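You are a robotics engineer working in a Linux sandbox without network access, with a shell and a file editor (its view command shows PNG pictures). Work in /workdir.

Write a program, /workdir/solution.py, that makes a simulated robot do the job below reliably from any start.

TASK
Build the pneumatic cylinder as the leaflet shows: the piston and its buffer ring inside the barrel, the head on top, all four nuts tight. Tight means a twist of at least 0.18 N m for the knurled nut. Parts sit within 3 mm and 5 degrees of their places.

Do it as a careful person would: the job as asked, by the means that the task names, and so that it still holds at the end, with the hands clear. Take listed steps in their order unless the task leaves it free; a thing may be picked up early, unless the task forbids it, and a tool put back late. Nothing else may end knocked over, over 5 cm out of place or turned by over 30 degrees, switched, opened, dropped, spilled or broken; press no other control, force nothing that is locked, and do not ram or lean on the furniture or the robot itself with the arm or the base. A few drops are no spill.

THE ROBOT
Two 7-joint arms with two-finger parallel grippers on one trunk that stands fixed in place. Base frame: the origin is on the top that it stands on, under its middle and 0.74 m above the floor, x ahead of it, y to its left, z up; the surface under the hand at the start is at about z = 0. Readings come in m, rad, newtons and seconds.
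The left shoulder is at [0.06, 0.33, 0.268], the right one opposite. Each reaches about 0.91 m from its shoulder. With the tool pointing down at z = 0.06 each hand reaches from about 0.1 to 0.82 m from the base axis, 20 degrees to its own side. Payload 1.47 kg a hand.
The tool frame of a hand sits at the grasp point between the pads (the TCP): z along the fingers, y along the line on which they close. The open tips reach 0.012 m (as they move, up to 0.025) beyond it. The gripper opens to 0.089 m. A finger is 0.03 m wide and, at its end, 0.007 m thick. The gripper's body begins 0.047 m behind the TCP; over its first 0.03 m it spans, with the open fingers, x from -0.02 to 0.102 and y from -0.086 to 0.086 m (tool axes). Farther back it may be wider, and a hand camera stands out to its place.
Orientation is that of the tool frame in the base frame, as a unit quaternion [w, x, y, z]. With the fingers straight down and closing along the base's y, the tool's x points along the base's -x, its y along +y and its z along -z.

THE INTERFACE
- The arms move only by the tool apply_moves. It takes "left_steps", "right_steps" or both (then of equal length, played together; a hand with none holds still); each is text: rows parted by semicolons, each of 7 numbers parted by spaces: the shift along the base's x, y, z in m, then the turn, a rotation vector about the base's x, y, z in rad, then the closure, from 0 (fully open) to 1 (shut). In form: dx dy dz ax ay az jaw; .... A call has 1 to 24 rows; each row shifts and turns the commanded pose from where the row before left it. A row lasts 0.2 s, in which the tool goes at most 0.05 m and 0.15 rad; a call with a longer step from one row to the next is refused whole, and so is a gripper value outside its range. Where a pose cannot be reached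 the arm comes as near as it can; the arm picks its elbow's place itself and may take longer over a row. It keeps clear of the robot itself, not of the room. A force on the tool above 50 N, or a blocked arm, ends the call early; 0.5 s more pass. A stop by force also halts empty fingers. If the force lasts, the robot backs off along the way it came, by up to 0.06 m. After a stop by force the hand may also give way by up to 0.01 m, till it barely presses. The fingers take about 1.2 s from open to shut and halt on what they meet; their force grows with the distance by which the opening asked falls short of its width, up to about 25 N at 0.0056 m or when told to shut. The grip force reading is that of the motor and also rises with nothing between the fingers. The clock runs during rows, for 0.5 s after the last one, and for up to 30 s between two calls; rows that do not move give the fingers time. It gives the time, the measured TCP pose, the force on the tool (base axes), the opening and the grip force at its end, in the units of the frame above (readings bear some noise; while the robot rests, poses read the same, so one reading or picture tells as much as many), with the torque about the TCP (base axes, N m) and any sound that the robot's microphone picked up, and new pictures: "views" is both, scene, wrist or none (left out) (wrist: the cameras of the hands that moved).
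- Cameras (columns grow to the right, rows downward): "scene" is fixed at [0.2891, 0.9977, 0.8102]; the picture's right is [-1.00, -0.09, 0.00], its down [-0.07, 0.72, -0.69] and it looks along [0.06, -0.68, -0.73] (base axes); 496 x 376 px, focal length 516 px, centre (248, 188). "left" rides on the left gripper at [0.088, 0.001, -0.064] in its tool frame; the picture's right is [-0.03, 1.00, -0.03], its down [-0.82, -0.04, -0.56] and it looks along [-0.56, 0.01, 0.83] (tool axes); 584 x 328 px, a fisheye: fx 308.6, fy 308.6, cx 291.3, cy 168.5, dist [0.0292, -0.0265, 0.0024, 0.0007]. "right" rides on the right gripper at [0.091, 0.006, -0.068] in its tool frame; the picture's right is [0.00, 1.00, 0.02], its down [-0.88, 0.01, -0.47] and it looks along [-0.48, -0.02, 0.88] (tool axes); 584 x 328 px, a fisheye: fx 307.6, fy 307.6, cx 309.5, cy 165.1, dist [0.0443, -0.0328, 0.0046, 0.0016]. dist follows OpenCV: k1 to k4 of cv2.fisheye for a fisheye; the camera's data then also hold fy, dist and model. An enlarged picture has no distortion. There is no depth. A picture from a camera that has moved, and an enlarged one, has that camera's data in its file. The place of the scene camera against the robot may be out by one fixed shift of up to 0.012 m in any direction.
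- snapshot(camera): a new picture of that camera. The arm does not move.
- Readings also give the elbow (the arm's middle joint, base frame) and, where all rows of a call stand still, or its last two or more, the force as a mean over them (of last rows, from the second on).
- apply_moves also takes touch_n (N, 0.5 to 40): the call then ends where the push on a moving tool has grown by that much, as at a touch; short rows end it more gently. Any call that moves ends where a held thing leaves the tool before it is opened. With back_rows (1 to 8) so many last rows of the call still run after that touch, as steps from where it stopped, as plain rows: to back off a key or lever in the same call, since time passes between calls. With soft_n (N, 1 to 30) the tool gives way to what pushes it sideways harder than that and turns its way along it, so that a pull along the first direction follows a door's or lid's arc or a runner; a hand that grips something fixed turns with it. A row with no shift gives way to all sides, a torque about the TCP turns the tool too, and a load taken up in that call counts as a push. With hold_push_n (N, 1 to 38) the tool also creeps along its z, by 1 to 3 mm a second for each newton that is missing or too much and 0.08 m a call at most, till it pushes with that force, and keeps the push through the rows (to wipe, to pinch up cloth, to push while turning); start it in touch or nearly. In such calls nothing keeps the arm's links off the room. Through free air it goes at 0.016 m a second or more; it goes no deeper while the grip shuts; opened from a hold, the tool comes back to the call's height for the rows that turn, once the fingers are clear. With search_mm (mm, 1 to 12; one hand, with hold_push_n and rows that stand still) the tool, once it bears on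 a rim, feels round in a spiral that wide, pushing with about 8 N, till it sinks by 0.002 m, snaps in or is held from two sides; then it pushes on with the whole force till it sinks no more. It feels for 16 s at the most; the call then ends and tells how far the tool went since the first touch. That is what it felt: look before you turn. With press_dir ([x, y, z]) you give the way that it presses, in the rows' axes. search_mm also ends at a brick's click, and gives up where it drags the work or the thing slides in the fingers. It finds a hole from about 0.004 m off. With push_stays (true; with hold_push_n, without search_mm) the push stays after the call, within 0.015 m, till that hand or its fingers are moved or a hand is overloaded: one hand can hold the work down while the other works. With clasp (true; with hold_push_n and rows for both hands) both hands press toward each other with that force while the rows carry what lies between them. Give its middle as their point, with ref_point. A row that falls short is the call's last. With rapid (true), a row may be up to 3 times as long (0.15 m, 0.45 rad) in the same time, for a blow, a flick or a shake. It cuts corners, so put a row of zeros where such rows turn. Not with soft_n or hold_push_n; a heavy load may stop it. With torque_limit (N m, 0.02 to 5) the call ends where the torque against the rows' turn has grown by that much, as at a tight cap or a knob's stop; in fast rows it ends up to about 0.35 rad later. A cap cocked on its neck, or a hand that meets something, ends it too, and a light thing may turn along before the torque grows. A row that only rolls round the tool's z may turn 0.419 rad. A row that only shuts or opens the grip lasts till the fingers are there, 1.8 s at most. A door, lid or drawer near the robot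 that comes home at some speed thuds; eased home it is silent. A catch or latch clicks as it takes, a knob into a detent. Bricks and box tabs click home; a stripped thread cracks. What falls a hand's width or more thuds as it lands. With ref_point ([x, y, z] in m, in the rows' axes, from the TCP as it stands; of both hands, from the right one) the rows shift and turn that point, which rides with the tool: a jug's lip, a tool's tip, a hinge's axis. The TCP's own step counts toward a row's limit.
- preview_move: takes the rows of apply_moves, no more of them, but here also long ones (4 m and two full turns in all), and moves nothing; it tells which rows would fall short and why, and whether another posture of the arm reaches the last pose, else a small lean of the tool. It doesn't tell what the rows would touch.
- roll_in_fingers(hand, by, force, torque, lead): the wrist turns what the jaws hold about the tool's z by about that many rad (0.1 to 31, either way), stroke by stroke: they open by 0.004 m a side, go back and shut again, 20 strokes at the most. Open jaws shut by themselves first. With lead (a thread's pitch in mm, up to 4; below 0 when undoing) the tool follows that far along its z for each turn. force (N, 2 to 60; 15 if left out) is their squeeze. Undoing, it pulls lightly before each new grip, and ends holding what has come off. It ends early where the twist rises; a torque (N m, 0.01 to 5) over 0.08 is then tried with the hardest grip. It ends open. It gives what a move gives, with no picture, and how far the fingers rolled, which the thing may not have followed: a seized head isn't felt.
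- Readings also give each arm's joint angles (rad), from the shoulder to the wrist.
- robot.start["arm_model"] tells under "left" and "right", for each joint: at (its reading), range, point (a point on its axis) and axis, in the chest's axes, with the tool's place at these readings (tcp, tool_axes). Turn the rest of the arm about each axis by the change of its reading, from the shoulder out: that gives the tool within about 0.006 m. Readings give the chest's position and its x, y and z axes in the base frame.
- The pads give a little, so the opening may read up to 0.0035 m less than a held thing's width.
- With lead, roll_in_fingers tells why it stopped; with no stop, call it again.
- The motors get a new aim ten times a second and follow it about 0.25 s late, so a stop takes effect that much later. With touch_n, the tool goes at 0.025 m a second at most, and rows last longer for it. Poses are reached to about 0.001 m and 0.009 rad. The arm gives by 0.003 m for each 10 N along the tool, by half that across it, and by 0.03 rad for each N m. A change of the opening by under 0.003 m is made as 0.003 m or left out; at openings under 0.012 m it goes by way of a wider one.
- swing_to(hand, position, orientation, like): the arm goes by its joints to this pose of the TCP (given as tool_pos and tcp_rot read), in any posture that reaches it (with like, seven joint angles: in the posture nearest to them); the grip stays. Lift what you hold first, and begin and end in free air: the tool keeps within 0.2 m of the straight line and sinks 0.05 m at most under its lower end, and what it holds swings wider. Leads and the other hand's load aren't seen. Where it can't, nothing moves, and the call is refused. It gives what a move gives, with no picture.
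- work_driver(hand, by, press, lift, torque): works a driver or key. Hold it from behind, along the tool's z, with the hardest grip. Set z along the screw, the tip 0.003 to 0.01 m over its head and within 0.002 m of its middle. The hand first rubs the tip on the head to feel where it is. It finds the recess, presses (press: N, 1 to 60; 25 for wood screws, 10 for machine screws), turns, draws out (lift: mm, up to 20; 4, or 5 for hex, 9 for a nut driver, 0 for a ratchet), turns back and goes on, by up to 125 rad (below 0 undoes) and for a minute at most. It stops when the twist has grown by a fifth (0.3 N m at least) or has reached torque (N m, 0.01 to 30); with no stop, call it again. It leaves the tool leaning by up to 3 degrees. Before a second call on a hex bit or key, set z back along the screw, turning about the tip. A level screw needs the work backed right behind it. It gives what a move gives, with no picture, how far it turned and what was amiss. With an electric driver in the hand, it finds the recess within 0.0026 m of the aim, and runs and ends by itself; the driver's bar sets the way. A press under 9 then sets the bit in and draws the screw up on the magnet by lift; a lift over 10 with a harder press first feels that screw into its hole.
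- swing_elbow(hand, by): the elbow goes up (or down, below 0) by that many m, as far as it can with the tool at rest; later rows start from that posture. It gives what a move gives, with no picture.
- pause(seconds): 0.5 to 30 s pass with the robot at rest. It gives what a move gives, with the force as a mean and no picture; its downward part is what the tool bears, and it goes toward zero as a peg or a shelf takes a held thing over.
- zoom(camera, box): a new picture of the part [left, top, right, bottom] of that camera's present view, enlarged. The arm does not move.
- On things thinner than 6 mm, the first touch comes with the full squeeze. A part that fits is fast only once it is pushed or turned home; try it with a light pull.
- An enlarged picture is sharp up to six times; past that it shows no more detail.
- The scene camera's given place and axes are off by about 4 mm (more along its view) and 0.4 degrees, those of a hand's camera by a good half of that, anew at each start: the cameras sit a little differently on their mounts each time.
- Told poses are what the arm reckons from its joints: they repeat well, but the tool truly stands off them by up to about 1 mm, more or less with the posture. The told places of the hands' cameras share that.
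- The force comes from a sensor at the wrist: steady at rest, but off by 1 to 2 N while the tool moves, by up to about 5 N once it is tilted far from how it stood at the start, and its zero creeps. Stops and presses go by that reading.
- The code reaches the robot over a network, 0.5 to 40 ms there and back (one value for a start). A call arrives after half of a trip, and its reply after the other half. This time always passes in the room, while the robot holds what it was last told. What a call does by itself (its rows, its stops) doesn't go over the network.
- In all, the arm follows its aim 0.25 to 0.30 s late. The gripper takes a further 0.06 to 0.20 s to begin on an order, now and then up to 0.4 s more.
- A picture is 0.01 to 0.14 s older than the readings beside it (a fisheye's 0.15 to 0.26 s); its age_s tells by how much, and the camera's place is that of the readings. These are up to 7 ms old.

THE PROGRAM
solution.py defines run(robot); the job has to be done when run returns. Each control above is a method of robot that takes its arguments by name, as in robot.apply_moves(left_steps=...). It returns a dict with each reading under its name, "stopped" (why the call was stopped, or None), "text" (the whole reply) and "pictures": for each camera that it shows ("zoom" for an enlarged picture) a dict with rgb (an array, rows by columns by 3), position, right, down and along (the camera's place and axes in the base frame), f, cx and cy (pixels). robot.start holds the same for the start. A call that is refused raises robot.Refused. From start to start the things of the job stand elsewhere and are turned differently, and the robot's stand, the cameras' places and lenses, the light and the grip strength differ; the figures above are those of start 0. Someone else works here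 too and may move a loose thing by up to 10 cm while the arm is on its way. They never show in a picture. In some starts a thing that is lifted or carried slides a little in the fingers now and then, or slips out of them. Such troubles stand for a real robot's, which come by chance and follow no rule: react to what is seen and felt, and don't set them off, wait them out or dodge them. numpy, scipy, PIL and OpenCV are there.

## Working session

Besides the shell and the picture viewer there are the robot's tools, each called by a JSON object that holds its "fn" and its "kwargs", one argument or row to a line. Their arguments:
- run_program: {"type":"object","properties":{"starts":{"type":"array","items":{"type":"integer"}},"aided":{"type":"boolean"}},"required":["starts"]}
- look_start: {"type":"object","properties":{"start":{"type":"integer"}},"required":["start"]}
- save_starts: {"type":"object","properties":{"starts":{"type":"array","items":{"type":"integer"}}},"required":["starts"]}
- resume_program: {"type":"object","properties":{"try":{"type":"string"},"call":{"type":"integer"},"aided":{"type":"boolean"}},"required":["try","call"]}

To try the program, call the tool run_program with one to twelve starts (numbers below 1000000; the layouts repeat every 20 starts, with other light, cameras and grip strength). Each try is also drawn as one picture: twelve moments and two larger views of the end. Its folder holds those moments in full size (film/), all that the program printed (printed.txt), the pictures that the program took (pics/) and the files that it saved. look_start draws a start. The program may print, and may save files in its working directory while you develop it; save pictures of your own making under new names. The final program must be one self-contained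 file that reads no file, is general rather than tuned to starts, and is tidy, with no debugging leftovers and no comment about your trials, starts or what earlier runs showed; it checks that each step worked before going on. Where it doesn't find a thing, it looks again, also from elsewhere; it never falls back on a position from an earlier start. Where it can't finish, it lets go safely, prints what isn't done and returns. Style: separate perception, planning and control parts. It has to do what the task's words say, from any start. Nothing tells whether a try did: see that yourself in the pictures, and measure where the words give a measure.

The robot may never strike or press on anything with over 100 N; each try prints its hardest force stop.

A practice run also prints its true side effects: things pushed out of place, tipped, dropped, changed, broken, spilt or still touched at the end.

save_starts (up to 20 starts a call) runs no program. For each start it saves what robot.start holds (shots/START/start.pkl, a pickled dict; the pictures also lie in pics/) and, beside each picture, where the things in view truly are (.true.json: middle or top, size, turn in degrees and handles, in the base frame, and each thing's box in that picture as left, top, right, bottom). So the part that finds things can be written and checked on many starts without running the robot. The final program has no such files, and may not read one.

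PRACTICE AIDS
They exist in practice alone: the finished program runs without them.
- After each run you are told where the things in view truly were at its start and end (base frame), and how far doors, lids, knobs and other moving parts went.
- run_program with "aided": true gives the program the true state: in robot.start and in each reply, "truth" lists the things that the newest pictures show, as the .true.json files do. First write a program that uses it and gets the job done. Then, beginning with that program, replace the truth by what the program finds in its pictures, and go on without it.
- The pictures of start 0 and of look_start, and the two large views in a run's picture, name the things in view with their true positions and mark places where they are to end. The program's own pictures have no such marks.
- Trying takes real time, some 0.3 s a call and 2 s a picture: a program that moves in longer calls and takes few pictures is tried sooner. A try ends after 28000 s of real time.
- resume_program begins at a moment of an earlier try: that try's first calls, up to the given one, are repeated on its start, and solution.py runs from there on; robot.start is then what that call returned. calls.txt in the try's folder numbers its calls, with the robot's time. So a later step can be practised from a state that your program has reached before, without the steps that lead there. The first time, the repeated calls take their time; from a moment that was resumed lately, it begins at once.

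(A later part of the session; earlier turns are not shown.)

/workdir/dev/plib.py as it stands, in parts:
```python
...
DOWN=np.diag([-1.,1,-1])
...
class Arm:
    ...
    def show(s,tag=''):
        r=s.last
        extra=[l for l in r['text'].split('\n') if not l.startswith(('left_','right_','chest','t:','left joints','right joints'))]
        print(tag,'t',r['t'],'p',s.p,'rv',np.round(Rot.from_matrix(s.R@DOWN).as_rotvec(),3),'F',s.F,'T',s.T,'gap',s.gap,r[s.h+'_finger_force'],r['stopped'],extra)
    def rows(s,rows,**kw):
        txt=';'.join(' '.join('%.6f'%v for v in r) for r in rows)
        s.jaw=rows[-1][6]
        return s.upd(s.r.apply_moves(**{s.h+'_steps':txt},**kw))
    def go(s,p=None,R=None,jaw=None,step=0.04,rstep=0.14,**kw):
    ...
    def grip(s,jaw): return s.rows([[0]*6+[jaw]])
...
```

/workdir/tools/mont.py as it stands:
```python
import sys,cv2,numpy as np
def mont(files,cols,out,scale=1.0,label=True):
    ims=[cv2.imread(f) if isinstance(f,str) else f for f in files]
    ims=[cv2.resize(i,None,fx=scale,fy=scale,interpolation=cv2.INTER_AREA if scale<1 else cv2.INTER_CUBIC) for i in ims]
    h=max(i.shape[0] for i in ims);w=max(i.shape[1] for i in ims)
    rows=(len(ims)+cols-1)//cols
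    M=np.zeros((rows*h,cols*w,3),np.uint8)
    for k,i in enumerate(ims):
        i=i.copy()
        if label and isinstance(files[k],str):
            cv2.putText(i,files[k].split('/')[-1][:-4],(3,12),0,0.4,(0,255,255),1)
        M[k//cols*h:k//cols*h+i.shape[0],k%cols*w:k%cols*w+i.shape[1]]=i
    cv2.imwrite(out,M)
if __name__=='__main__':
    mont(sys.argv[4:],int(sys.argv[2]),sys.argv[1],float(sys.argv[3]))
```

View /workdir/runs/006_start0/film.png

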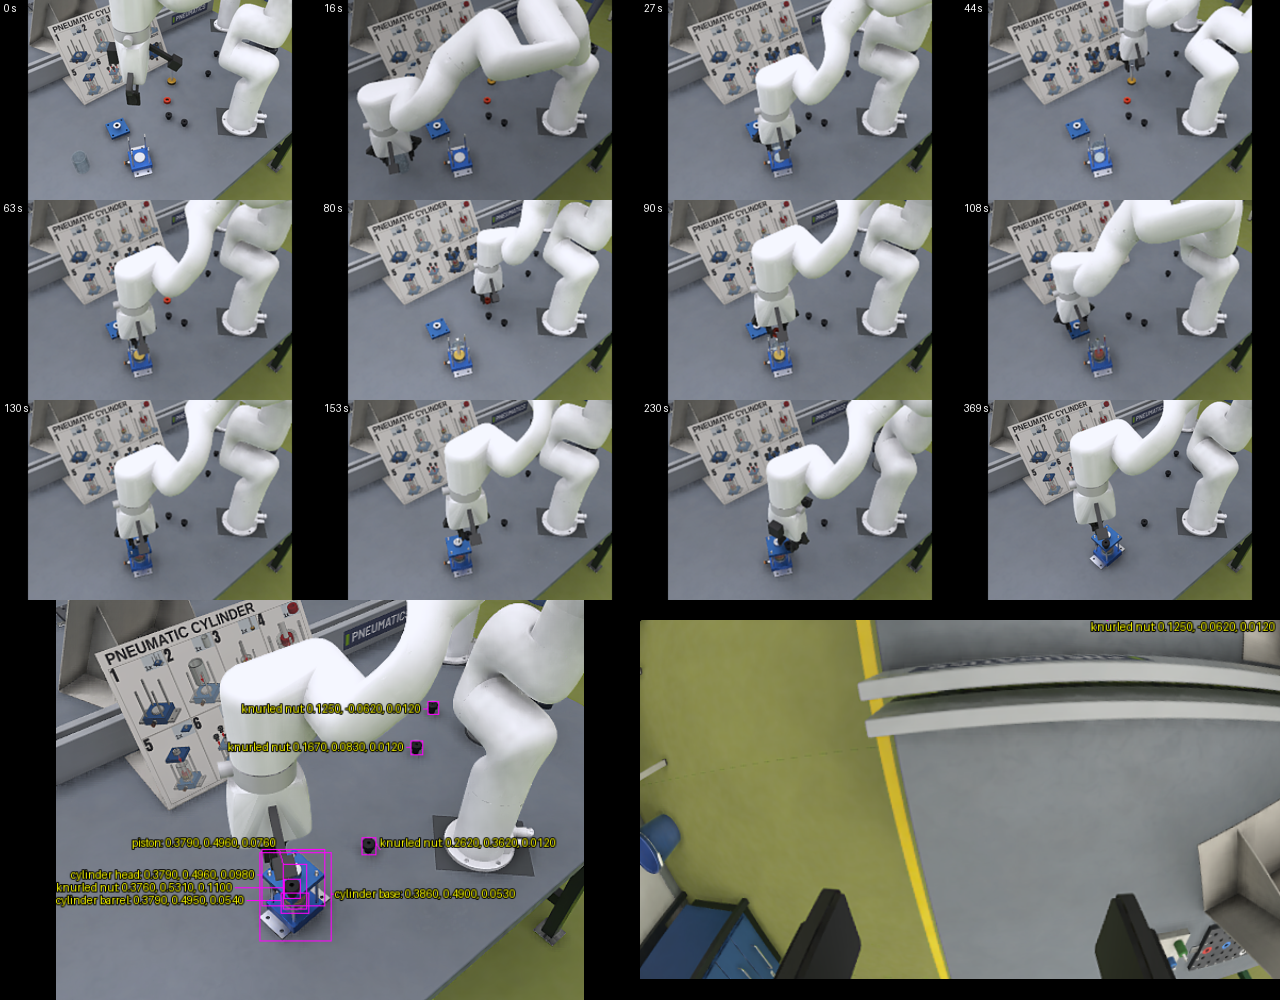

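```bash
cd /workdir && cat > tools/pk.py <<'E'
import sys,pickle,cv2,numpy as np
sys.path.insert(0,'/workdir/tools')
from mont import mont
P=pickle.load(open(sys.argv[1],'rb'))
ims=[]
for k in sys.argv[4:]:
    im=np.ascontiguousarray(P[k]['rgb'][...,::-1]);cv2.putText(im,k,(3,14),0,.5,(0,255,255),1);ims.append(im)
mont(ims,int(sys.argv[2]),'/tmp/m.png',float(sys.argv[3]))
E
python3 tools/pk.py runs/006_start0/pics.pkl 4 0.75 barrel_hi piston_hi piston_lo ring_hi head_hi head_lo nut_hi nut_lo headon nut_r0 nut_r1 nut_r2
```

```text
(no output)
```

View /tmp/m.png

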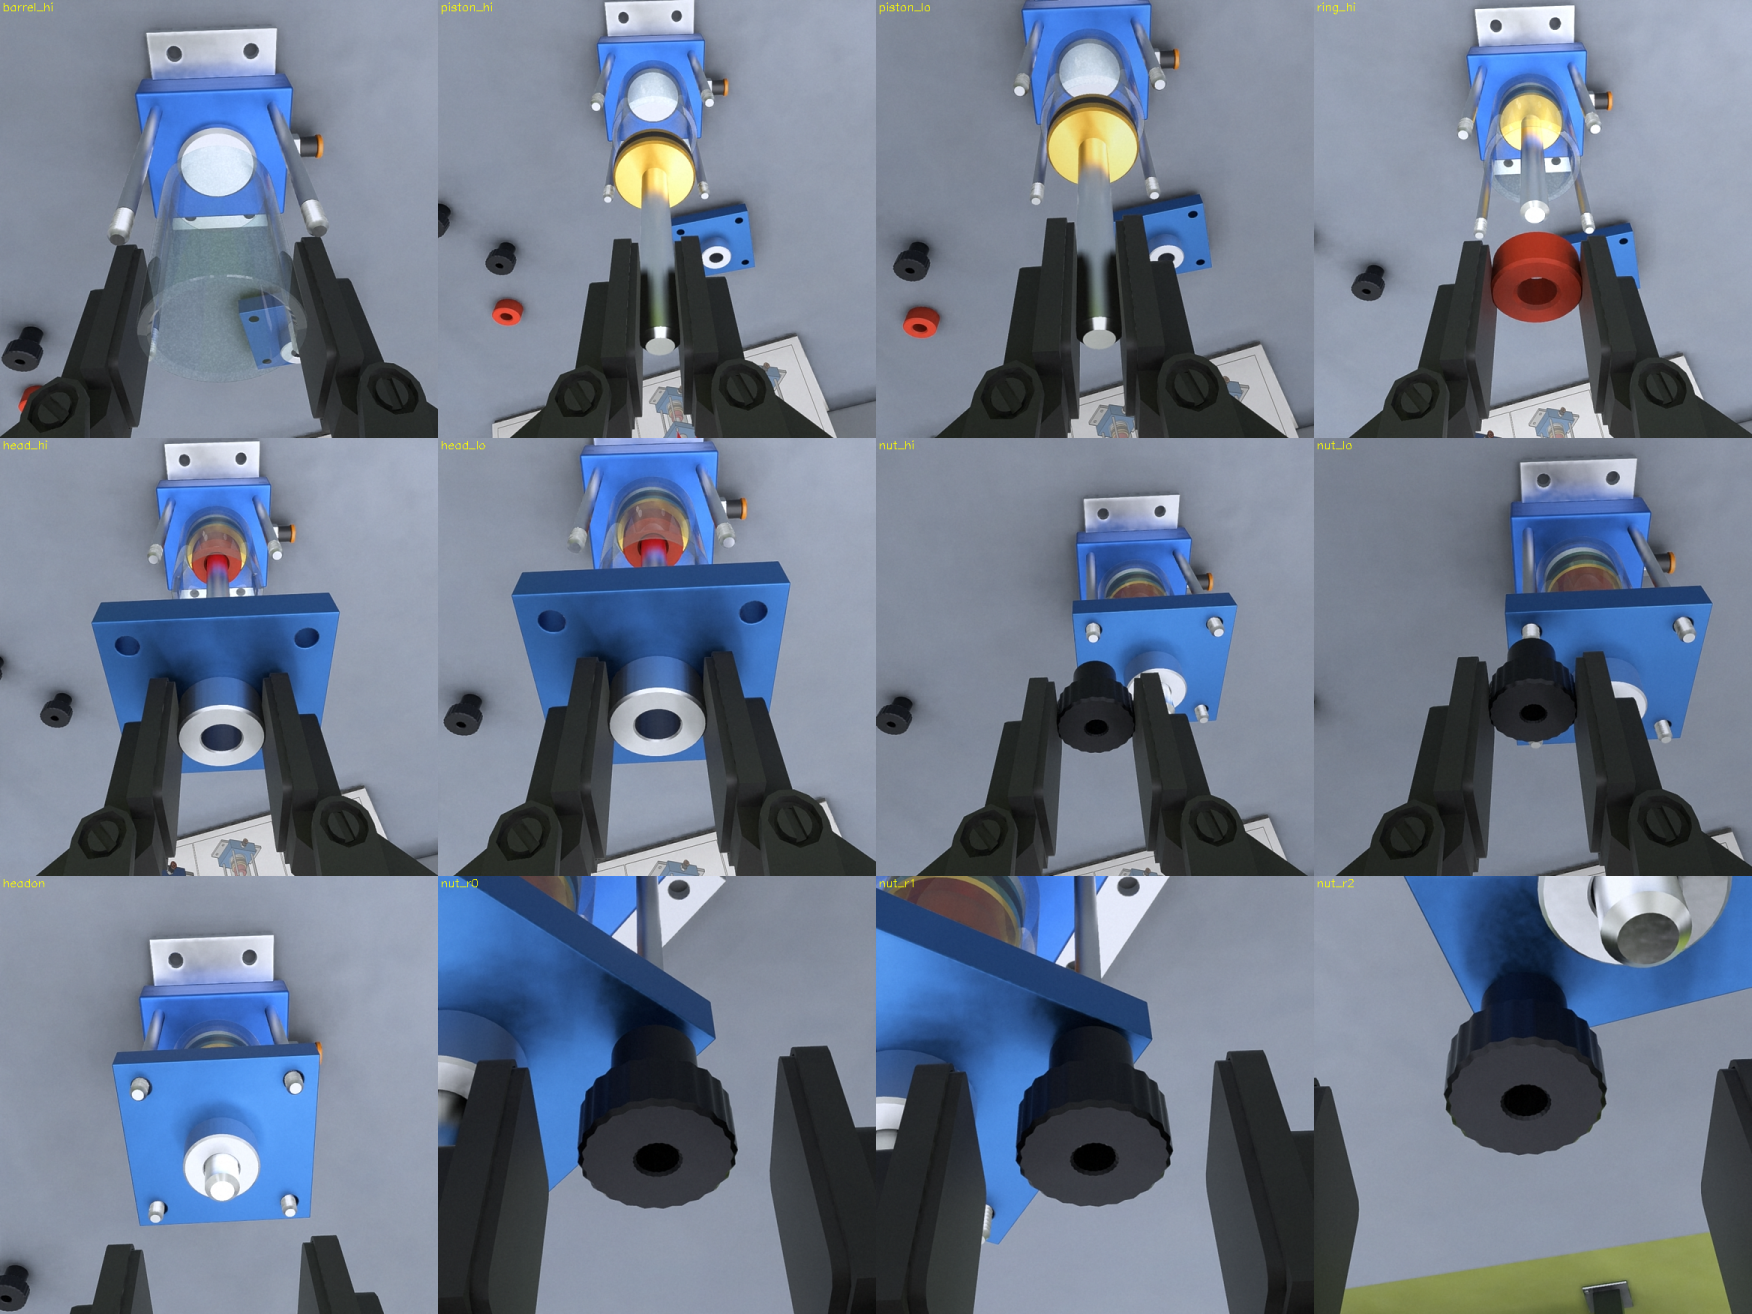

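```bash
cd /workdir && grep -n -B6 -A3 roll_in runs/006_start0/calls.txt | head -12; cat > dev/p4.py <<'E'
S=0.9456e-3
def run(robot):
    L=Arm(robot,'left');pics={}
    L.show('start');print(L.q)
    pitch=1e-3;opened=1-0.031/0.089
    for k in range(12):
        room=2.95-L.q[6] if False else L.q[6]+2.95
        n=int(np.ceil(room/0.41));a=room/n
        L.rows([[0,0,-a*pitch/6.283,0,0,-a,1]]*n,torque_limit=0.08);L.show('fwd %.2f'%room);print(L.q)
        if L.last['stopped']:break
        room=2.95-L.q[6]
        n=int(np.ceil(room/0.41));a=room/n
        L.rows([[0]*6+[opened]]+[[0,0,0,0,0,a,opened]]*n+[[0]*6+[opened]]+[[0]*6+[1]]);L.show('back')
    r=robot.snapshot(camera='scene');print([ (t['centre'],t['yaw']) for t in r['truth'] if t['centre'][2]>0.04])
    if L.q[6]<-1.5:
        L.rows([[0]*6+[opened]]+[[0,0,0,0,0,.4,opened]]*5+[[0]*6+[opened]]+[[0]*6+[1]]);L.show('back')
    L.rows([[0]*6+[1]]*3,hold_push_n=12,push_stays=True);L.show('push')
    for i in range(10):
        L.rows([[0,0,0,0,0,-.04,1]]*2,hold_push_n=12,push_stays=True);L.show('tight')
        if abs(L.T[2])>0.4: break
    r=robot.snapshot(camera='scene');print([ (t['centre'],t['yaw']) for t in r['truth'] if t['centre'][2]>0.04])
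    L.grip(opened);L.show('open')
    L.go(L.p+[0,0,.08])
    for i in range(14):
        L.rows([[0.0002,0.0003,0.0001,0.001,0.002,0.0015,opened]]);print(L.p,L.last['left_tcp_rot'])
    try:
        t=L.last['t'];L.rows([[0,0,0,0,0,1.2 if L.q[6]<0 else -1.2,opened]]*2,rapid=True);L.show('rapid');print(t)
    except robot.Refused as e: print(e)
E
cat dev/plib.py dev/p4.py > solution.py
```

```text
155-155 164.9 s pause
156-156 164.9 s snapshot
157-157 164.9 s zoom
158-158 166.1 s apply_moves
159-159 166.1 s snapshot
160-160 166.1 s zoom
161:161 230.3 s roll_in_fingers
162-162 231.3 s pause
163-163 231.3 s snapshot
164-164 231.4 s zoom
165:165 292.3 s roll_in_fingers
166-166 293.3 s pause
```

{"fn": "resume_program", "kwargs": {
  "try": "006_start0",
  "call": 158,
  "aided": true
}}

```text
start 0: the program ran to its end; ended at 262 s after 46 calls; force stops 0; side effects: none; picture: runs/007_start0/film.png
truly, at the start (base frame, m): cylinder base middle [0.409, 0.527, 0.052], turned 110.0 degrees; cylinder barrel middle [0.58, 0.563, 0.033], turned -157.0 degrees; piston middle [0.32, 0.137, 0.049], turned -151.0 degrees; buffer ring middle [0.331, 0.249, 0.006], turned 23.0 degrees; cylinder head middle [0.498, 0.405, 0.015], turned -58.0 degrees; knurled nut middle [0.32, 0.334, 0.012], turned -43.0 degrees; knurled nut middle [0.262, 0.362, 0.012], turned 73.0 degrees; knurled nut middle [0.167, 0.083, 0.012], turned -68.0 degrees; knurled nut middle [0.125, -0.062, 0.012], turned -69.0 degrees; cylinder leaflet middle [0.562, 0.077, 0.137], turned -136.0 degrees
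truly, at the end (base frame, m): cylinder base middle [0.329, 0.563, 0.053], turned -91.0 degrees; cylinder barrel middle [0.337, 0.563, 0.054], turned 1.0 degrees; piston middle [0.337, 0.563, 0.076], turned 8.0 degrees; buffer ring middle [0.337, 0.562, 0.048], turned -176.0 degrees; cylinder head middle [0.337, 0.563, 0.097], turned 89.0 degrees; knurled nut middle [0.363, 0.537, 0.111], turned 25.0 degrees; knurled nut middle [0.262, 0.362, 0.012], turned 73.0 degrees; knurled nut middle [0.167, 0.083, 0.012], turned -68.0 degrees; knurled nut middle [0.125, -0.062, 0.012], turned -69.0 degrees
 rv [-0.007 -0.01  -2.17 ] F [-3.  -2.4 12.2] T [-0.15  0.15 -0.01] gap 0.024 24.5 None []
tight t 240.4 p [0.3703 0.5392 0.1353] rv [-0.005 -0.01  -2.239] F [-2.9 -3.5 11.9] T [-0.16  0.15  0.02] gap 0.024 24.9 None []
tight t 241.4 p [0.3705 0.5391 0.1349] rv [-0.003 -0.01  -2.319] F [-2.6 -3.5 12.5] T [-0.18  0.16  0.03] gap 0.024 24.5 None []
tight t 242.4 p [0.3708 0.5387 0.1348] rv [-0.005 -0.01  -2.401] F [-0.3 -2.8 11.1] T [-0.2   0.13  0.04] gap 0.024 25.1 None []
tight t 243.3 p [0.3713 0.5383 0.1348] rv [-0.011 -0.013 -2.483] F [-0.3 -5.7 11.4] T [-0.21  0.04  0.06] gap 0.0237 25.2 None []
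tight t 244.3 p [0.3718 0.5377 0.1348] rv [-0.003 -0.011 -2.568] F [ 0.2 -5.9 11.7] T [-0.23  0.12  0.07] gap 0.0237 24.9 None []
tight t 245.2 p [0.3713 0.5388 0.1346] rv [-0.005 -0.005 -2.649] F [-0.9 -3.7 12.5] T [-0.2   0.08  0.06] gap 0.0237 24.7 None []
tight t 246.2 p [0.3717 0.5382 0.1344] rv [-0.003 -0.006 -2.724] F [ 1.9 -4.7 10.7] T [-0.17  0.15  0.07] gap 0.0237 24.8 None []
tight t 247.1 p [0.372  0.5373 0.1345] rv [-0.003 -0.003 -2.806] F [ 1.5 -5.3 11.1] T [-0.16  0.06  0.08] gap 0.0237 24.9 None []
tight t 248.1 p [0.3718 0.5382 0.1343] rv [-0.    -0.003 -2.885] F [ 2.1 -5.6 10.8] T [-0.22  0.09  0.08] gap 0.0237 24.8 None []
tight t 249.0 p [0.3722 0.5375 0.1342] rv [-0.003 -0.003 -2.969] F [ 1.7 -4.8 11. ] T [-0.17  0.12  0.08] gap 0.0237 24.7 None []
[([0.33, 0.563, 0.052], -91.0), ([0.339, 0.562, 0.054], 1.0), ([0.338, 0.562, 0.076], 8.0), ([0.338, 0.562, 0.048], -176.0), ([0.338, 0.562, 0.097], 89.0), ([0.364, 0.536, 0.111], 24.0)]
open t 250.0 p [0.369  0.5388 0.1278] rv [-0.012 -0.003 -2.959] F [0.5 0.5 0.2] T [-0.05  0.    0.  ] gap 0.0307 0.0 None []
[0.3692 0.5389 0.2076] [0.001, 0.996, 0.091, -0.004]
[0.3692 0.5389 0.2076] [0.001, 0.996, 0.091, -0.004]
[0.3699 0.5401 0.2086] [0.001, 0.996, 0.091, -0.004]
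[0.3699 0.54   0.2084] [0.001, 0.996, 0.091, -0.004]
[0.37   0.5398 0.2084] [-0.004, 0.996, 0.09, -0.009]
[0.3701 0.5411 0.2082] [-0.004, 0.996, 0.09, -0.009]
[0.3701 0.5411 0.2082] [-0.004, 0.995, 0.095, -0.009]
[0.3701 0.5411 0.2082] [-0.004, 0.995, 0.095, -0.009]
[0.3714 0.5412 0.2081] [-0.003, 0.995, 0.095, -0.013]
[0.3713 0.5423 0.2095] [-0.003, 0.995, 0.096, -0.013]
[0.3713 0.5421 0.2092] [-0.003, 0.995, 0.096, -0.013]
[0.3712 0.5423 0.2092] [-0.006, 0.995, 0.098, -0.014]
[0.3713 0.5423 0.2092] [-0.005, 0.995, 0.098, -0.014]
[0.3725 0.5437 0.2093] [-0.005, 0.995, 0.098, -0.017]
row 1 steps farther than a row can; nothing moved
```

```bash
cd /workdir; d=$(ls -d runs/* | tail -1); cat $d/printed.txt | cut -c1-330
```

```text
start t 166.1 p [0.3685 0.5384 0.1455] rv [-0.006 -0.002 -1.218] F [0.  1.1 0.6] T [-0.11  0.03  0.01] gap 0.0243 24.9 stopped in row 3 (left hand): the force on the tool changed by as much as was asked; the commanded pose now lies on the row's line, as far along as the tool got ["stopped in row 3 (left hand): the force on the t
[-0.96  -0.218  0.36   2.512  0.108  0.841  1.243]
fwd 4.19 t 170.1 p [0.3684 0.5386 0.1449] rv [ 0.    -0.004  0.871] F [0.  0.3 0.2] T [-0.03  0.02  0.  ] gap 0.0243 25.6 None []
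[-0.489 -0.211 -0.106  2.522 -0.03   0.826 -2.841]
back t 175.3 p [0.3687 0.5387 0.1443] rv [ 0.004 -0.006  0.376] F [0.4 0.1 0.6] T [-0.04  0.01  0.02] gap 0.0243 24.6 None []
fwd 5.75 t 179.8 p [0.3685 0.5387 0.1435] rv [ 0.004 -0.006  0.911] F [0.5 0.  0.3] T [-0.03  0.05  0.03] gap 0.0243 25.3 None []
[-0.508 -0.209 -0.086  2.525 -0.028  0.817 -2.801]
back t 184.8 p [0.3686 0.5387 0.1425] rv [ 0.    -0.008  0.384] F [ 0.2 -0.1  0.2] T [-0.04  0.04  0.03] gap 0.0243 25.0 None []
fwd 5.75 t 188.4 p [0.3686 0.539  0.142 ] rv [ 0.002 -0.008  0.914] F [0.1 0.6 0.2] T [-0.02  0.02  0.03] gap 0.0243 24.7 None []
[-0.468 -0.206 -0.126  2.527 -0.037  0.812 -2.794]
back t 193.4 p [0.3683 0.5386 0.142 ] rv [-0.002 -0.004  0.376] F [-0.1 -0.1  0.4] T [0.02 0.03 0.03] gap 0.0243 25.1 None []
fwd 5.74 t 197.0 p [0.3683 0.5387 0.1411] rv [ 0.    -0.004  0.911] F [-0.8 -0.4  3.4] T [-0.1   0.03  0.03] gap 0.0243 24.8 None []
[-0.476 -0.204 -0.119  2.527 -0.033  0.813 -2.8  ]
back t 202.0 p [0.3686 0.5387 0.14  ] rv [ 0.002 -0.004  0.38 ] F [ 0.6 -0.1  0.4] T [-0.01  0.04  0.03] gap 0.0243 25.0 None []
fwd 5.76 t 206.0 p [0.3684 0.5392 0.139 ] rv [ 0.004 -0.004  0.9  ] F [-0.2  0.1  2.7] T [-0.01  0.06  0.03] gap 0.0243 24.7 None []
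[-0.527 -0.197 -0.066  2.529 -0.023  0.805 -2.819]
back t 211.2 p [0.3685 0.5385 0.1383] rv [ 0.004 -0.006  0.394] F [-0.2  1.   0.3] T [-0.06  0.03  0.02] gap 0.0243 24.6 None []
fwd 5.77 t 216.4 p [0.3683 0.5386 0.1375] rv [ 0.004 -0.006  0.904] F [0.8 0.5 0.2] T [-0.05  0.06  0.03] gap 0.0243 24.4 None []
[-0.483 -0.197 -0.11   2.534 -0.035  0.798 -2.805]
back t 221.4 p [0.3686 0.539  0.1375] rv [ 0.002 -0.008  0.376] F [ 1.1 -0.2  0.4] T [-0.04  0.03  0.02] gap 0.0243 24.7 None []
fwd 5.76 t 225.4 p [0.369  0.5392 0.1366] rv [ 0.004 -0.006  0.892] F [-1.1  3.6  3. ] T [-0.07  0.01  0.03] gap 0.0243 24.6 None []
[-0.532 -0.194 -0.061  2.532 -0.019  0.794 -2.829]
back t 230.8 p [0.3686 0.5396 0.1363] rv [ 0.    -0.006  0.399] F [-0.8  2.9  2.4] T [-0.12  0.   -0.01] gap 0.0237 24.5 None []
fwd 5.78 t 235.2 p [0.3683 0.5384 0.1363] rv [ 1.200e-02 -2.000e-03  2.118e+00] F [-1.6 -0.5  2.5] T [-0.01  0.   -0.02] gap 0.0237 25.1 stopped in row 14 (left hand): the torque grew by the amount asked; the commanded pose is now the measured one ['stopped in row 14 (left hand): the torque grew by the amount asked; the commande
[-6.300e-01 -1.880e-01  4.000e-02  2.527e+00 -2.000e-03  8.050e-01
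 -1.616e+00]
[([0.338, 0.563, 0.053], -94.0), ([0.346, 0.563, 0.054], -2.0), ([0.346, 0.563, 0.076], 4.0), ([0.346, 0.562, 0.048], -179.0), ([0.346, 0.563, 0.097], 86.0), ([0.37, 0.535, 0.111], 47.0)]
back t 238.3 p [0.3692 0.539  0.1361] rv [-0.01  -0.007 -2.168] F [-0.3  1.1  0.1] T [-0.07 -0.04 -0.01] gap 0.0243 24.8 None []
push t 239.5 p [0.3703 0.5395 0.1353] rv [-0.007 -0.01  -2.17 ] F [-3.  -2.4 12.2] T [-0.15  0.15 -0.01] gap 0.024 24.5 None []
tight t 240.4 p [0.3703 0.5392 0.1353] rv [-0.005 -0.01  -2.239] F [-2.9 -3.5 11.9] T [-0.16  0.15  0.02] gap 0.024 24.9 None []
tight t 241.4 p [0.3705 0.5391 0.1349] rv [-0.003 -0.01  -2.319] F [-2.6 -3.5 12.5] T [-0.18  0.16  0.03] gap 0.024 24.5 None []
tight t 242.4 p [0.3708 0.5387 0.1348] rv [-0.005 -0.01  -2.401] F [-0.3 -2.8 11.1] T [-0.2   0.13  0.04] gap 0.024 25.1 None []
tight t 243.3 p [0.3713 0.5383 0.1348] rv [-0.011 -0.013 -2.483] F [-0.3 -5.7 11.4] T [-0.21  0.04  0.06] gap 0.0237 25.2 None []
tight t 244.3 p [0.3718 0.5377 0.1348] rv [-0.003 -0.011 -2.568] F [ 0.2 -5.9 11.7] T [-0.23  0.12  0.07] gap 0.0237 24.9 None []
tight t 245.2 p [0.3713 0.5388 0.1346] rv [-0.005 -0.005 -2.649] F [-0.9 -3.7 12.5] T [-0.2   0.08  0.06] gap 0.0237 24.7 None []
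tight t 246.2 p [0.3717 0.5382 0.1344] rv [-0.003 -0.006 -2.724] F [ 1.9 -4.7 10.7] T [-0.17  0.15  0.07] gap 0.0237 24.8 None []
tight t 247.1 p [0.372  0.5373 0.1345] rv [-0.003 -0.003 -2.806] F [ 1.5 -5.3 11.1] T [-0.16  0.06  0.08] gap 0.0237 24.9 None []
tight t 248.1 p [0.3718 0.5382 0.1343] rv [-0.    -0.003 -2.885] F [ 2.1 -5.6 10.8] T [-0.22  0.09  0.08] gap 0.0237 24.8 None []
tight t 249.0 p [0.3722 0.5375 0.1342] rv [-0.003 -0.003 -2.969] F [ 1.7 -4.8 11. ] T [-0.17  0.12  0.08] gap 0.0237 24.7 None []
[([0.33, 0.563, 0.052], -91.0), ([0.339, 0.562, 0.054], 1.0), ([0.338, 0.562, 0.076], 8.0), ([0.338, 0.562, 0.048], -176.0), ([0.338, 0.562, 0.097], 89.0), ([0.364, 0.536, 0.111], 24.0)]
open t 250.0 p [0.369  0.5388 0.1278] rv [-0.012 -0.003 -2.959] F [0.5 0.5 0.2] T [-0.05  0.    0.  ] gap 0.0307 0.0 None []
[0.3692 0.5389 0.2076] [0.001, 0.996, 0.091, -0.004]
[0.3692 0.5389 0.2076] [0.001, 0.996, 0.091, -0.004]
[0.3699 0.5401 0.2086] [0.001, 0.996, 0.091, -0.004]
[0.3699 0.54   0.2084] [0.001, 0.996, 0.091, -0.004]
[0.37   0.5398 0.2084] [-0.004, 0.996, 0.09, -0.009]
[0.3701 0.5411 0.2082] [-0.004, 0.996, 0.09, -0.009]
[0.3701 0.5411 0.2082] [-0.004, 0.995, 0.095, -0.009]
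[0.3701 0.5411 0.2082] [-0.004, 0.995, 0.095, -0.009]
[0.3714 0.5412 0.2081] [-0.003, 0.995, 0.095, -0.013]
[0.3713 0.5423 0.2095] [-0.003, 0.995, 0.096, -0.013]
[0.3713 0.5421 0.2092] [-0.003, 0.995, 0.096, -0.013]
[0.3712 0.5423 0.2092] [-0.006, 0.995, 0.098, -0.014]
[0.3713 0.5423 0.2092] [-0.005, 0.995, 0.098, -0.014]
[0.3725 0.5437 0.2093] [-0.005, 0.995, 0.098, -0.017]
row 1 steps farther than a row can; nothing moved
```

```bash
cd /workdir && cat > dev/p4.py <<'E'
S=0.9456e-3
def run(robot):
    L=Arm(robot,'left');pics={}
    L.last['stopped']=None
    pitch=0.9456e-3;opened=1-0.031/0.089
    p0=L.p.copy();turned=0
    def tr():
        r=robot.snapshot(camera='left');print('      ',[(t['name'][-4:],t['centre'],t['yaw']) for t in r['truth'] if t['centre'][2]>0.1 and 'nut' in t['name'] or 'base' in t['name']])
    def sh(t): print(t,L.last['t'],L.p,'yaw %.3f'%Rot.from_matrix(L.R@DOWN).as_rotvec()[2],'j7',L.q[6],'F',L.F,'T',L.T,L.gap,(L.last['stopped'] or '')[:50])
    def back(room):
        n=int(np.ceil(room/0.41));a=room/n
        d=p0-[0,0,min(turned*pitch/6.283,.0066)]-L.p
        L.rows([[0]*6+[opened]]+[[*d,0,0,0,opened]]+[[0,0,0,0,0,a,opened]]*n+[[0]*6+[opened]]+[[0]*6+[1]]);sh('back')
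    tr()
    for k in range(12):
        room=L.q[6]+2.95
        n=int(np.ceil(room/0.41));a=room/n
        L.rows([[0,0,-a*pitch/6.283,0,0,-a,1]]*n,torque_limit=0.06);turned+=room;sh('fwd %.2f'%turned);tr()
        if L.last['stopped']:break
        back(2.95-L.q[6])
    back(2.0 if L.q[6]<0 else .2);tr()
    L.rows([[0]*6+[1]]*3,hold_push_n=12,push_stays=True);sh('push')
    for i in range(14):
        L.rows([[0,0,0,0,0,-.04,1]]*2,hold_push_n=12,push_stays=True);sh('tight');tr()
        if abs(L.T[2])>0.5: break
    L.grip(opened);sh('open');tr()
    L.go(L.p+[0,0,.08])
E
cat dev/plib.py dev/p4.py > solution.py
```

```text
(no output)
```

{"fn": "resume_program", "kwargs": {
  "try": "006_start0",
  "call": 158,
  "aided": true
}}

```text
start 0: the program ran to its end; ended at 272 s after 61 calls; force stops 0; side effects: none; picture: runs/008_start0/film.png
truly, at the start (base frame, m): cylinder base middle [0.409, 0.527, 0.052], turned 110.0 degrees; cylinder barrel middle [0.58, 0.563, 0.033], turned -157.0 degrees; piston middle [0.32, 0.137, 0.049], turned -151.0 degrees; buffer ring middle [0.331, 0.249, 0.006], turned 23.0 degrees; cylinder head middle [0.498, 0.405, 0.015], turned -58.0 degrees; knurled nut middle [0.32, 0.334, 0.012], turned -43.0 degrees; knurled nut middle [0.262, 0.362, 0.012], turned 73.0 degrees; knurled nut middle [0.167, 0.083, 0.012], turned -68.0 degrees; knurled nut middle [0.125, -0.062, 0.012], turned -69.0 degrees; cylinder leaflet middle [0.562, 0.077, 0.137], turned -136.0 degrees
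truly, at the end (base frame, m): cylinder base middle [0.409, 0.521, 0.053], turned 104.0 degrees; cylinder barrel middle [0.401, 0.519, 0.054], turned -164.0 degrees; piston middle [0.401, 0.519, 0.076], turned -158.0 degrees; buffer ring middle [0.402, 0.519, 0.049], turned 18.0 degrees; cylinder head middle [0.4, 0.519, 0.098], turned -76.0 degrees; knurled nut middle [0.369, 0.538, 0.11], turned 144.0 degrees; knurled nut middle [0.262, 0.362, 0.012], turned 73.0 degrees; knurled nut middle [0.167, 0.083, 0.012], turned -68.0 degrees; knurled nut middle [0.125, -0.062, 0.012], turned -69.0 degrees
(' nut', [0.37, 0.537, 0.11], -163.0)]
tight 259.1 [0.3692 0.539  0.1372] yaw -1.091 j7 1.414 F [-2.3 -0.6 11.9] T [-0.12  0.13  0.07] 0.0237 
       [('base', [0.409, 0.521, 0.052], 104.0), (' nut', [0.37, 0.537, 0.11], -167.0)]
tight 260.0 [0.3693 0.539  0.1371] yaw -1.177 j7 1.333 F [-2.7 -0.3 11.6] T [-0.11  0.1   0.07] 0.0237 
       [('base', [0.409, 0.521, 0.052], 104.0), (' nut', [0.37, 0.537, 0.11], -172.0)]
tight 261.0 [0.3695 0.5391 0.1369] yaw -1.251 j7 1.258 F [-2.7 -0.4 11.7] T [-0.06  0.12  0.06] 0.0237 
       [('base', [0.409, 0.521, 0.052], 104.0), (' nut', [0.37, 0.537, 0.11], -176.0)]
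tight 262.0 [0.3697 0.5391 0.1368] yaw -1.335 j7 1.182 F [-2.1 -1.2 12.1] T [-0.06  0.11  0.07] 0.0237 
       [('base', [0.409, 0.521, 0.052], 104.0), (' nut', [0.37, 0.537, 0.11], 179.0)]
tight 263.1 [0.3698 0.5392 0.1366] yaw -1.414 j7 1.101 F [-0.1 -0.8 10.5] T [-0.09 -0.02  0.11] 0.024 
       [('base', [0.409, 0.521, 0.052], 104.0), (' nut', [0.37, 0.537, 0.11], 175.0)]
tight 264.0 [0.3699 0.5392 0.1365] yaw -1.493 j7 1.019 F [-0.1 -0.3 10.8] T [-0.07  0.05  0.11] 0.024 
       [('base', [0.409, 0.521, 0.052], 104.0), (' nut', [0.37, 0.537, 0.11], 171.0)]
tight 265.0 [0.3702 0.5391 0.1363] yaw -1.574 j7 0.946 F [-0.2  0.  10.9] T [-0.14  0.05  0.1 ] 0.024 
       [('base', [0.409, 0.521, 0.052], 104.0), (' nut', [0.37, 0.537, 0.11], 167.0)]
tight 266.0 [0.3703 0.5392 0.1361] yaw -1.651 j7 0.864 F [ 0.3 -0.6 10.8] T [-0.11  0.1   0.09] 0.024 
       [('base', [0.409, 0.521, 0.052], 104.0), (' nut', [0.37, 0.537, 0.11], 162.0)]
tight 267.0 [0.3705 0.5393 0.136 ] yaw -1.734 j7 0.787 F [-0.8 -1.2 12.9] T [-0.06  0.08  0.11] 0.024 
       [('base', [0.409, 0.521, 0.052], 104.0), (' nut', [0.37, 0.537, 0.11], 158.0)]
tight 268.0 [0.3706 0.5391 0.1359] yaw -1.815 j7 0.712 F [-1.2 -0.5 12. ] T [-0.07  0.11  0.12] 0.024 
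       [('base', [0.409, 0.521, 0.052], 104.0), (' nut', [0.37, 0.537, 0.11], 153.0)]
tight 269.1 [0.3705 0.5392 0.1357] yaw -1.892 j7 0.632 F [-0.4 -0.9 11.1] T [-0.05  0.05  0.11] 0.024 
       [('base', [0.409, 0.521, 0.052], 104.0), (' nut', [0.37, 0.537, 0.11], 149.0)]
tight 270.0 [0.3707 0.539  0.1356] yaw -1.972 j7 0.559 F [ 1.2 -1.3 12.2] T [-0.09  0.02  0.11] 0.024 
       [('base', [0.409, 0.521, 0.052], 104.0), (' nut', [0.37, 0.537, 0.11], 145.0)]
open 271.0 [0.3682 0.539  0.1292] yaw -1.972 j7 0.559 F [0.2 0.3 2.4] T [-0.06  0.    0.02] 0.0314 
       [('base', [0.409, 0.521, 0.053], 104.0), (' nut', [0.37, 0.537, 0.11], 144.0)]
```

```bash
cd /workdir; d=$(ls -d runs/* | tail -1); cat $d/printed.txt | cut -c1-330
```

```text
       [('base', [0.409, 0.527, 0.053], 110.0), (' nut', [0.368, 0.539, 0.117], -44.0)]
fwd 4.19 170.5 [0.3683 0.5386 0.1448] yaw 0.874 j7 -2.845 F [0.5 0.  0.2] T [-0.03  0.05  0.03] 0.0243 
       [('base', [0.409, 0.527, 0.053], 110.0), (' nut', [0.368, 0.539, 0.116], 76.0)]
back 175.9 [0.3684 0.5383 0.1447] yaw 0.382 j7 2.796 F [-0.2  1.2  0.7] T [-0.03  0.04  0.02] 0.0243 
fwd 9.94 180.7 [0.3683 0.538  0.1439] yaw 0.916 j7 -2.801 F [-1.  -0.6  3.7] T [-0.08  0.03  0.03] 0.0243 
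       [('base', [0.409, 0.526, 0.052], 110.0), (' nut', [0.368, 0.538, 0.115], 107.0)]
back 186.1 [0.3688 0.5388 0.1431] yaw 0.389 j7 2.803 F [ 0.6 -0.5  0.5] T [-0.07  0.05  0.03] 0.0243 
fwd 15.69 190.8 [0.3694 0.5391 0.1419] yaw 0.916 j7 -2.789 F [ 0.4 -0.3  0.4] T [-0.03  0.    0.01] 0.0243 
       [('base', [0.409, 0.526, 0.053], 109.0), (' nut', [0.369, 0.539, 0.114], 137.0)]
back 196.0 [0.3679 0.5383 0.1435] yaw 0.376 j7 2.784 F [-0.8 -0.4  1.8] T [-0.04  0.03  0.01] 0.0243 
fwd 21.43 201.4 [0.3668 0.5386 0.1424] yaw 0.923 j7 -2.789 F [-1.8 -0.6  4.3] T [-0.01  0.01  0.03] 0.0243 
       [('base', [0.408, 0.526, 0.052], 108.0), (' nut', [0.367, 0.54, 0.113], 167.0)]
back 207.4 [0.3695 0.539  0.1414] yaw 0.389 j7 2.834 F [-1.4  2.5  0.7] T [-0.01  0.04  0.02] 0.0243 
fwd 27.21 212.2 [0.3705 0.5379 0.1405] yaw 0.875 j7 -2.829 F [2.7 0.8 1.9] T [-0.04 -0.08  0.04] 0.0243 
       [('base', [0.41, 0.523, 0.053], 108.0), (' nut', [0.369, 0.537, 0.113], -163.0)]
back 217.6 [0.3676 0.5376 0.1413] yaw 0.374 j7 2.815 F [ 0.5 -2.   0.9] T [-0.13  0.    0.  ] 0.0243 
fwd 32.98 222.9 [0.3666 0.5388 0.1403] yaw 0.893 j7 -2.81 F [-2.   0.8  3.9] T [-0.04  0.01  0.03] 0.0243 
       [('base', [0.407, 0.524, 0.052], 105.0), (' nut', [0.367, 0.54, 0.112], -134.0)]
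back 228.7 [0.3689 0.5388 0.1395] yaw 0.374 j7 2.831 F [-1.5  2.4  0.5] T [0.01 0.06 0.02] 0.0243 
fwd 38.76 233.9 [0.3701 0.538  0.1387] yaw 0.869 j7 -2.817 F [2.8 1.1 2.5] T [-0.07  0.01  0.  ] 0.0243 
       [('base', [0.409, 0.522, 0.053], 105.0), (' nut', [0.369, 0.537, 0.111], -106.0)]
back 239.2 [0.3683 0.5378 0.139 ] yaw 0.362 j7 2.808 F [ 1.2 -2.2  0.6] T [-0.06  0.03  0.01] 0.0243 
fwd 44.51 244.7 [0.3668 0.5383 0.1382] yaw 0.884 j7 -2.81 F [-1.9 -0.5  3.8] T [-0.08  0.05  0.05] 0.0243 
       [('base', [0.406, 0.522, 0.052], 103.0), (' nut', [0.367, 0.539, 0.11], -77.0)]
back 250.4 [0.3695 0.5386 0.1385] yaw 0.366 j7 2.836 F [-1.3  2.3  0.4] T [-0.04  0.02  0.04] 0.0243 
fwd 50.30 252.2 [0.3699 0.5388 0.1383] yaw -1.059 j7 1.447 F [-0.2  0.5  0.4] T [ 0.02  0.06 -0.02] 0.0243 stopped in row 5 (left hand): the torque grew by t
       [('base', [0.409, 0.521, 0.053], 104.0), (' nut', [0.37, 0.538, 0.11], -159.0)]
back 255.0 [0.3687 0.5388 0.1392] yaw -0.854 j7 1.646 F [ 0.4  0.8 -0.1] T [-0.04  0.01 -0.01] 0.024 
       [('base', [0.409, 0.521, 0.053], 104.0), (' nut', [0.37, 0.537, 0.11], -158.0)]
push 256.1 [0.3689 0.5387 0.1374] yaw -0.856 j7 1.644 F [-1.6 -2.6 10.6] T [-0.11  0.13 -0.01] 0.0237 
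tight 257.1 [0.369  0.5388 0.1374] yaw -0.934 j7 1.566 F [-2.7 -2.2 12.3] T [-0.17  0.1   0.06] 0.0237 
       [('base', [0.409, 0.521, 0.052], 104.0), (' nut', [0.37, 0.537, 0.11], -159.0)]
tight 258.1 [0.3692 0.5389 0.1372] yaw -1.015 j7 1.491 F [-2.2 -2.2 10.4] T [-0.12  0.1   0.07] 0.0237 
       [('base', [0.409, 0.521, 0.052], 104.0), (' nut', [0.37, 0.537, 0.11], -163.0)]
tight 259.1 [0.3692 0.539  0.1372] yaw -1.091 j7 1.414 F [-2.3 -0.6 11.9] T [-0.12  0.13  0.07] 0.0237 
       [('base', [0.409, 0.521, 0.052], 104.0), (' nut', [0.37, 0.537, 0.11], -167.0)]
tight 260.0 [0.3693 0.539  0.1371] yaw -1.177 j7 1.333 F [-2.7 -0.3 11.6] T [-0.11  0.1   0.07] 0.0237 
       [('base', [0.409, 0.521, 0.052], 104.0), (' nut', [0.37, 0.537, 0.11], -172.0)]
tight 261.0 [0.3695 0.5391 0.1369] yaw -1.251 j7 1.258 F [-2.7 -0.4 11.7] T [-0.06  0.12  0.06] 0.0237 
       [('base', [0.409, 0.521, 0.052], 104.0), (' nut', [0.37, 0.537, 0.11], -176.0)]
tight 262.0 [0.3697 0.5391 0.1368] yaw -1.335 j7 1.182 F [-2.1 -1.2 12.1] T [-0.06  0.11  0.07] 0.0237 
       [('base', [0.409, 0.521, 0.052], 104.0), (' nut', [0.37, 0.537, 0.11], 179.0)]
tight 263.1 [0.3698 0.5392 0.1366] yaw -1.414 j7 1.101 F [-0.1 -0.8 10.5] T [-0.09 -0.02  0.11] 0.024 
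       [('base', [0.409, 0.521, 0.052], 104.0), (' nut', [0.37, 0.537, 0.11], 175.0)]
tight 264.0 [0.3699 0.5392 0.1365] yaw -1.493 j7 1.019 F [-0.1 -0.3 10.8] T [-0.07  0.05  0.11] 0.024 
       [('base', [0.409, 0.521, 0.052], 104.0), (' nut', [0.37, 0.537, 0.11], 171.0)]
tight 265.0 [0.3702 0.5391 0.1363] yaw -1.574 j7 0.946 F [-0.2  0.  10.9] T [-0.14  0.05  0.1 ] 0.024 
       [('base', [0.409, 0.521, 0.052], 104.0), (' nut', [0.37, 0.537, 0.11], 167.0)]
tight 266.0 [0.3703 0.5392 0.1361] yaw -1.651 j7 0.864 F [ 0.3 -0.6 10.8] T [-0.11  0.1   0.09] 0.024 
       [('base', [0.409, 0.521, 0.052], 104.0), (' nut', [0.37, 0.537, 0.11], 162.0)]
tight 267.0 [0.3705 0.5393 0.136 ] yaw -1.734 j7 0.787 F [-0.8 -1.2 12.9] T [-0.06  0.08  0.11] 0.024 
       [('base', [0.409, 0.521, 0.052], 104.0), (' nut', [0.37, 0.537, 0.11], 158.0)]
tight 268.0 [0.3706 0.5391 0.1359] yaw -1.815 j7 0.712 F [-1.2 -0.5 12. ] T [-0.07  0.11  0.12] 0.024 
       [('base', [0.409, 0.521, 0.052], 104.0), (' nut', [0.37, 0.537, 0.11], 153.0)]
tight 269.1 [0.3705 0.5392 0.1357] yaw -1.892 j7 0.632 F [-0.4 -0.9 11.1] T [-0.05  0.05  0.11] 0.024 
       [('base', [0.409, 0.521, 0.052], 104.0), (' nut', [0.37, 0.537, 0.11], 149.0)]
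tight 270.0 [0.3707 0.539  0.1356] yaw -1.972 j7 0.559 F [ 1.2 -1.3 12.2] T [-0.09  0.02  0.11] 0.024 
       [('base', [0.409, 0.521, 0.052], 104.0), (' nut', [0.37, 0.537, 0.11], 145.0)]
open 271.0 [0.3682 0.539  0.1292] yaw -1.972 j7 0.559 F [0.2 0.3 2.4] T [-0.06  0.    0.02] 0.0314 
       [('base', [0.409, 0.521, 0.053], 104.0), (' nut', [0.37, 0.537, 0.11], 144.0)]
```

```bash
cd /workdir && cat > dev/p4.py <<'E'
S=0.9456e-3
def run(robot):
    L=Arm(robot,'left');pics={}
    L.last['stopped']=None
    pitch=0.9456e-3;opened=1-0.030/0.089
    p0=L.p.copy();turned=0
    def tr():
        r=robot.snapshot(camera='left');return [(t['centre'],t['yaw']) for t in r['truth'] if t['centre'][2]>0.1 and 'nut' in t['name'] or 'base' in t['name']]
    def sh(t,x=''): print(t,L.last['t'],L.p,'yaw %.3f'%Rot.from_matrix(L.R@DOWN).as_rotvec()[2],'j7',L.q[6],'F',L.F,'T',L.T,L.gap,(L.last['stopped'] or '')[:50],L.last.get('sound',''),x)
    a=0.415
    L.rows([[0,0,-a*pitch/6.283,0,0,-a,1]]*8);turned+=8*a;sh('first')
    for k in range(11):
        L.rows([[0]*6+[opened]]+[[0,0,0,0,0,a,opened]]*10+[[0]*6+[1]]+[[0,0,-a*pitch/6.283*(k not in (3,4)),0,0,-a,1]]*10,**(dict(torque_limit=0.12) if k>5 else {}));turned+=10*a;sh('stroke %.1f'%turned,tr() if k%3==1 else '')
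        if L.last['stopped']:break
    L.grip(opened);sh('open')
    d=p0[2]-0.0060-L.p[2]
    L.rows([[0,0,d,0,0,0,opened]]+[[0,0,0,0,0,a,opened]]*11+[[0]*6+[1]]);sh('back',tr())
    L.rows([[0,0,-.004,0,0,0,1]]+[[0]*6+[1]]*3);sh('push')
    for i in range(13):
        L.rows([[0,0,0,0,0,-.19,1]]*2+[[0]*6+[1]]*3);sh('tight',tr())
    L.rows([[0,0,.004,0,0,0,1]]);sh('unpush')
    L.grip(opened);sh('open',tr())
    L.go(L.p+[0,0,.08])
E
cat dev/plib.py dev/p4.py > solution.py
```

```text
(no output)
```

{"fn": "resume_program", "kwargs": {
  "try": "006_start0",
  "call": 158,
  "aided": true
}}

```text
start 0: the program ran to its end; ended at 267 s after 50 calls; force stops 0; side effects: none; picture: runs/009_start0/film.png
truly, at the start (base frame, m): cylinder base middle [0.409, 0.527, 0.052], turned 110.0 degrees; cylinder barrel middle [0.58, 0.563, 0.033], turned -157.0 degrees; piston middle [0.32, 0.137, 0.049], turned -151.0 degrees; buffer ring middle [0.331, 0.249, 0.006], turned 23.0 degrees; cylinder head middle [0.498, 0.405, 0.015], turned -58.0 degrees; knurled nut middle [0.32, 0.334, 0.012], turned -43.0 degrees; knurled nut middle [0.262, 0.362, 0.012], turned 73.0 degrees; knurled nut middle [0.167, 0.083, 0.012], turned -68.0 degrees; knurled nut middle [0.125, -0.062, 0.012], turned -69.0 degrees; cylinder leaflet middle [0.562, 0.077, 0.137], turned -136.0 degrees
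truly, at the end (base frame, m): cylinder base middle [0.326, 0.53, 0.053], turned -40.0 degrees; cylinder barrel middle [0.331, 0.536, 0.054], turned 52.0 degrees; piston middle [0.331, 0.536, 0.076], turned 58.0 degrees; buffer ring middle [0.331, 0.535, 0.049], turned -126.0 degrees; cylinder head middle [0.332, 0.536, 0.098], turned 140.0 degrees; knurled nut middle [0.367, 0.539, 0.109], turned -58.0 degrees; knurled nut middle [0.262, 0.362, 0.012], turned 73.0 degrees; knurled nut middle [0.167, 0.083, 0.012], turned -68.0 degrees; knurled nut middle [0.125, -0.062, 0.012], turned -69.0 degrees
82 0.1366] yaw 1.528 j7 3.061 F [0.5 0.3 2.8] T [-0.04  0.03  0.  ] 0.024   
tight 243.7 [0.3685 0.5387 0.1365] yaw 1.148 j7 2.7 F [0.3 2.9 2.8] T [-0.01  0.07  0.03] 0.024   [([0.409, 0.526, 0.053], 109.0), ([0.368, 0.539, 0.11], -162.0)]
tight 245.3 [0.3685 0.5385 0.1365] yaw 0.773 j7 2.347 F [0.6 3.3 3.2] T [-0.01  0.04  0.06] 0.024   [([0.409, 0.526, 0.053], 109.0), ([0.368, 0.539, 0.11], 177.0)]
tight 246.8 [0.3688 0.5385 0.1365] yaw 0.389 j7 1.965 F [1.1 3.7 2.7] T [-0.1  -0.15  0.17] 0.0237   [([0.409, 0.525, 0.053], 108.0), ([0.369, 0.539, 0.11], 157.0)]
tight 248.4 [0.369  0.5386 0.1364] yaw 0.010 j7 1.593 F [0.4 3.2 2.9] T [-0.01  0.03  0.07] 0.0237   [([0.409, 0.525, 0.053], 107.0), ([0.369, 0.539, 0.11], 136.0)]
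tight 250.0 [0.369  0.5382 0.1364] yaw -0.374 j7 1.213 F [0.  0.4 3.5] T [-0.03 -0.04  0.08] 0.024   [([0.408, 0.522, 0.053], 104.0), ([0.369, 0.539, 0.11], 115.0)]
tight 251.6 [0.3689 0.5385 0.1363] yaw -0.756 j7 0.84 F [-0.2  0.9  3.4] T [-0.03  0.06  0.08] 0.024   [([0.403, 0.513, 0.052], 90.0), ([0.369, 0.539, 0.11], 94.0)]
tight 253.2 [0.3689 0.5386 0.1363] yaw -1.132 j7 0.469 F [0.6 3.5 2.9] T [-0.01  0.07  0.07] 0.024   [([0.394, 0.504, 0.053], 73.0), ([0.369, 0.539, 0.11], 72.0)]
tight 254.8 [0.3691 0.5382 0.1365] yaw -1.518 j7 0.094 F [ 0.3 -0.1  3.7] T [-0.01  0.06  0.08] 0.024   [([0.382, 0.498, 0.053], 54.0), ([0.369, 0.538, 0.109], 50.0)]
tight 256.3 [0.3694 0.5384 0.1364] yaw -1.896 j7 -0.271 F [-0.2  1.3  3.6] T [-0.02  0.02  0.08] 0.024   [([0.369, 0.496, 0.052], 36.0), ([0.369, 0.539, 0.109], 29.0)]
tight 257.9 [0.3683 0.5386 0.1361] yaw -2.274 j7 -0.639 F [0.3 1.2 3.2] T [-0.02  0.05  0.08] 0.024   [([0.354, 0.498, 0.052], 17.0), ([0.368, 0.539, 0.109], 7.0)]
tight 260.3 [0.3687 0.5386 0.1361] yaw -2.651 j7 -1.002 F [-0.3 -0.6  2.7] T [-0.07  0.06  0.04] 0.024   [([0.342, 0.505, 0.053], -1.0), ([0.368, 0.539, 0.109], -14.0)]
tight 261.9 [0.3686 0.5393 0.1362] yaw -3.031 j7 -1.368 F [0.6 1.8 2.8] T [-0.04  0.02  0.08] 0.024   [([0.332, 0.517, 0.052], -21.0), ([0.368, 0.54, 0.109], -36.0)]
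tight 263.4 [0.3691 0.5389 0.1361] yaw 2.865 j7 -1.731 F [ 0.3 -0.4  3. ] T [-0.04  0.01  0.1 ] 0.024   [([0.327, 0.53, 0.053], -40.0), ([0.368, 0.539, 0.109], -58.0)]
unpush 264.2 [0.3675 0.5385 0.1365] yaw 2.867 j7 -1.731 F [ 0.3  0.4 -6.4] T [ 0.02 -0.03 -0.01] 0.024   
open 265.8 [0.3678 0.5387 0.1363] yaw 2.869 j7 -1.728 F [0.2 0.2 0. ] T [-0.02  0.03  0.01] 0.0301   [([0.326, 0.53, 0.053], -40.0), ([0.367, 0.539, 0.109], -58.0)]
```

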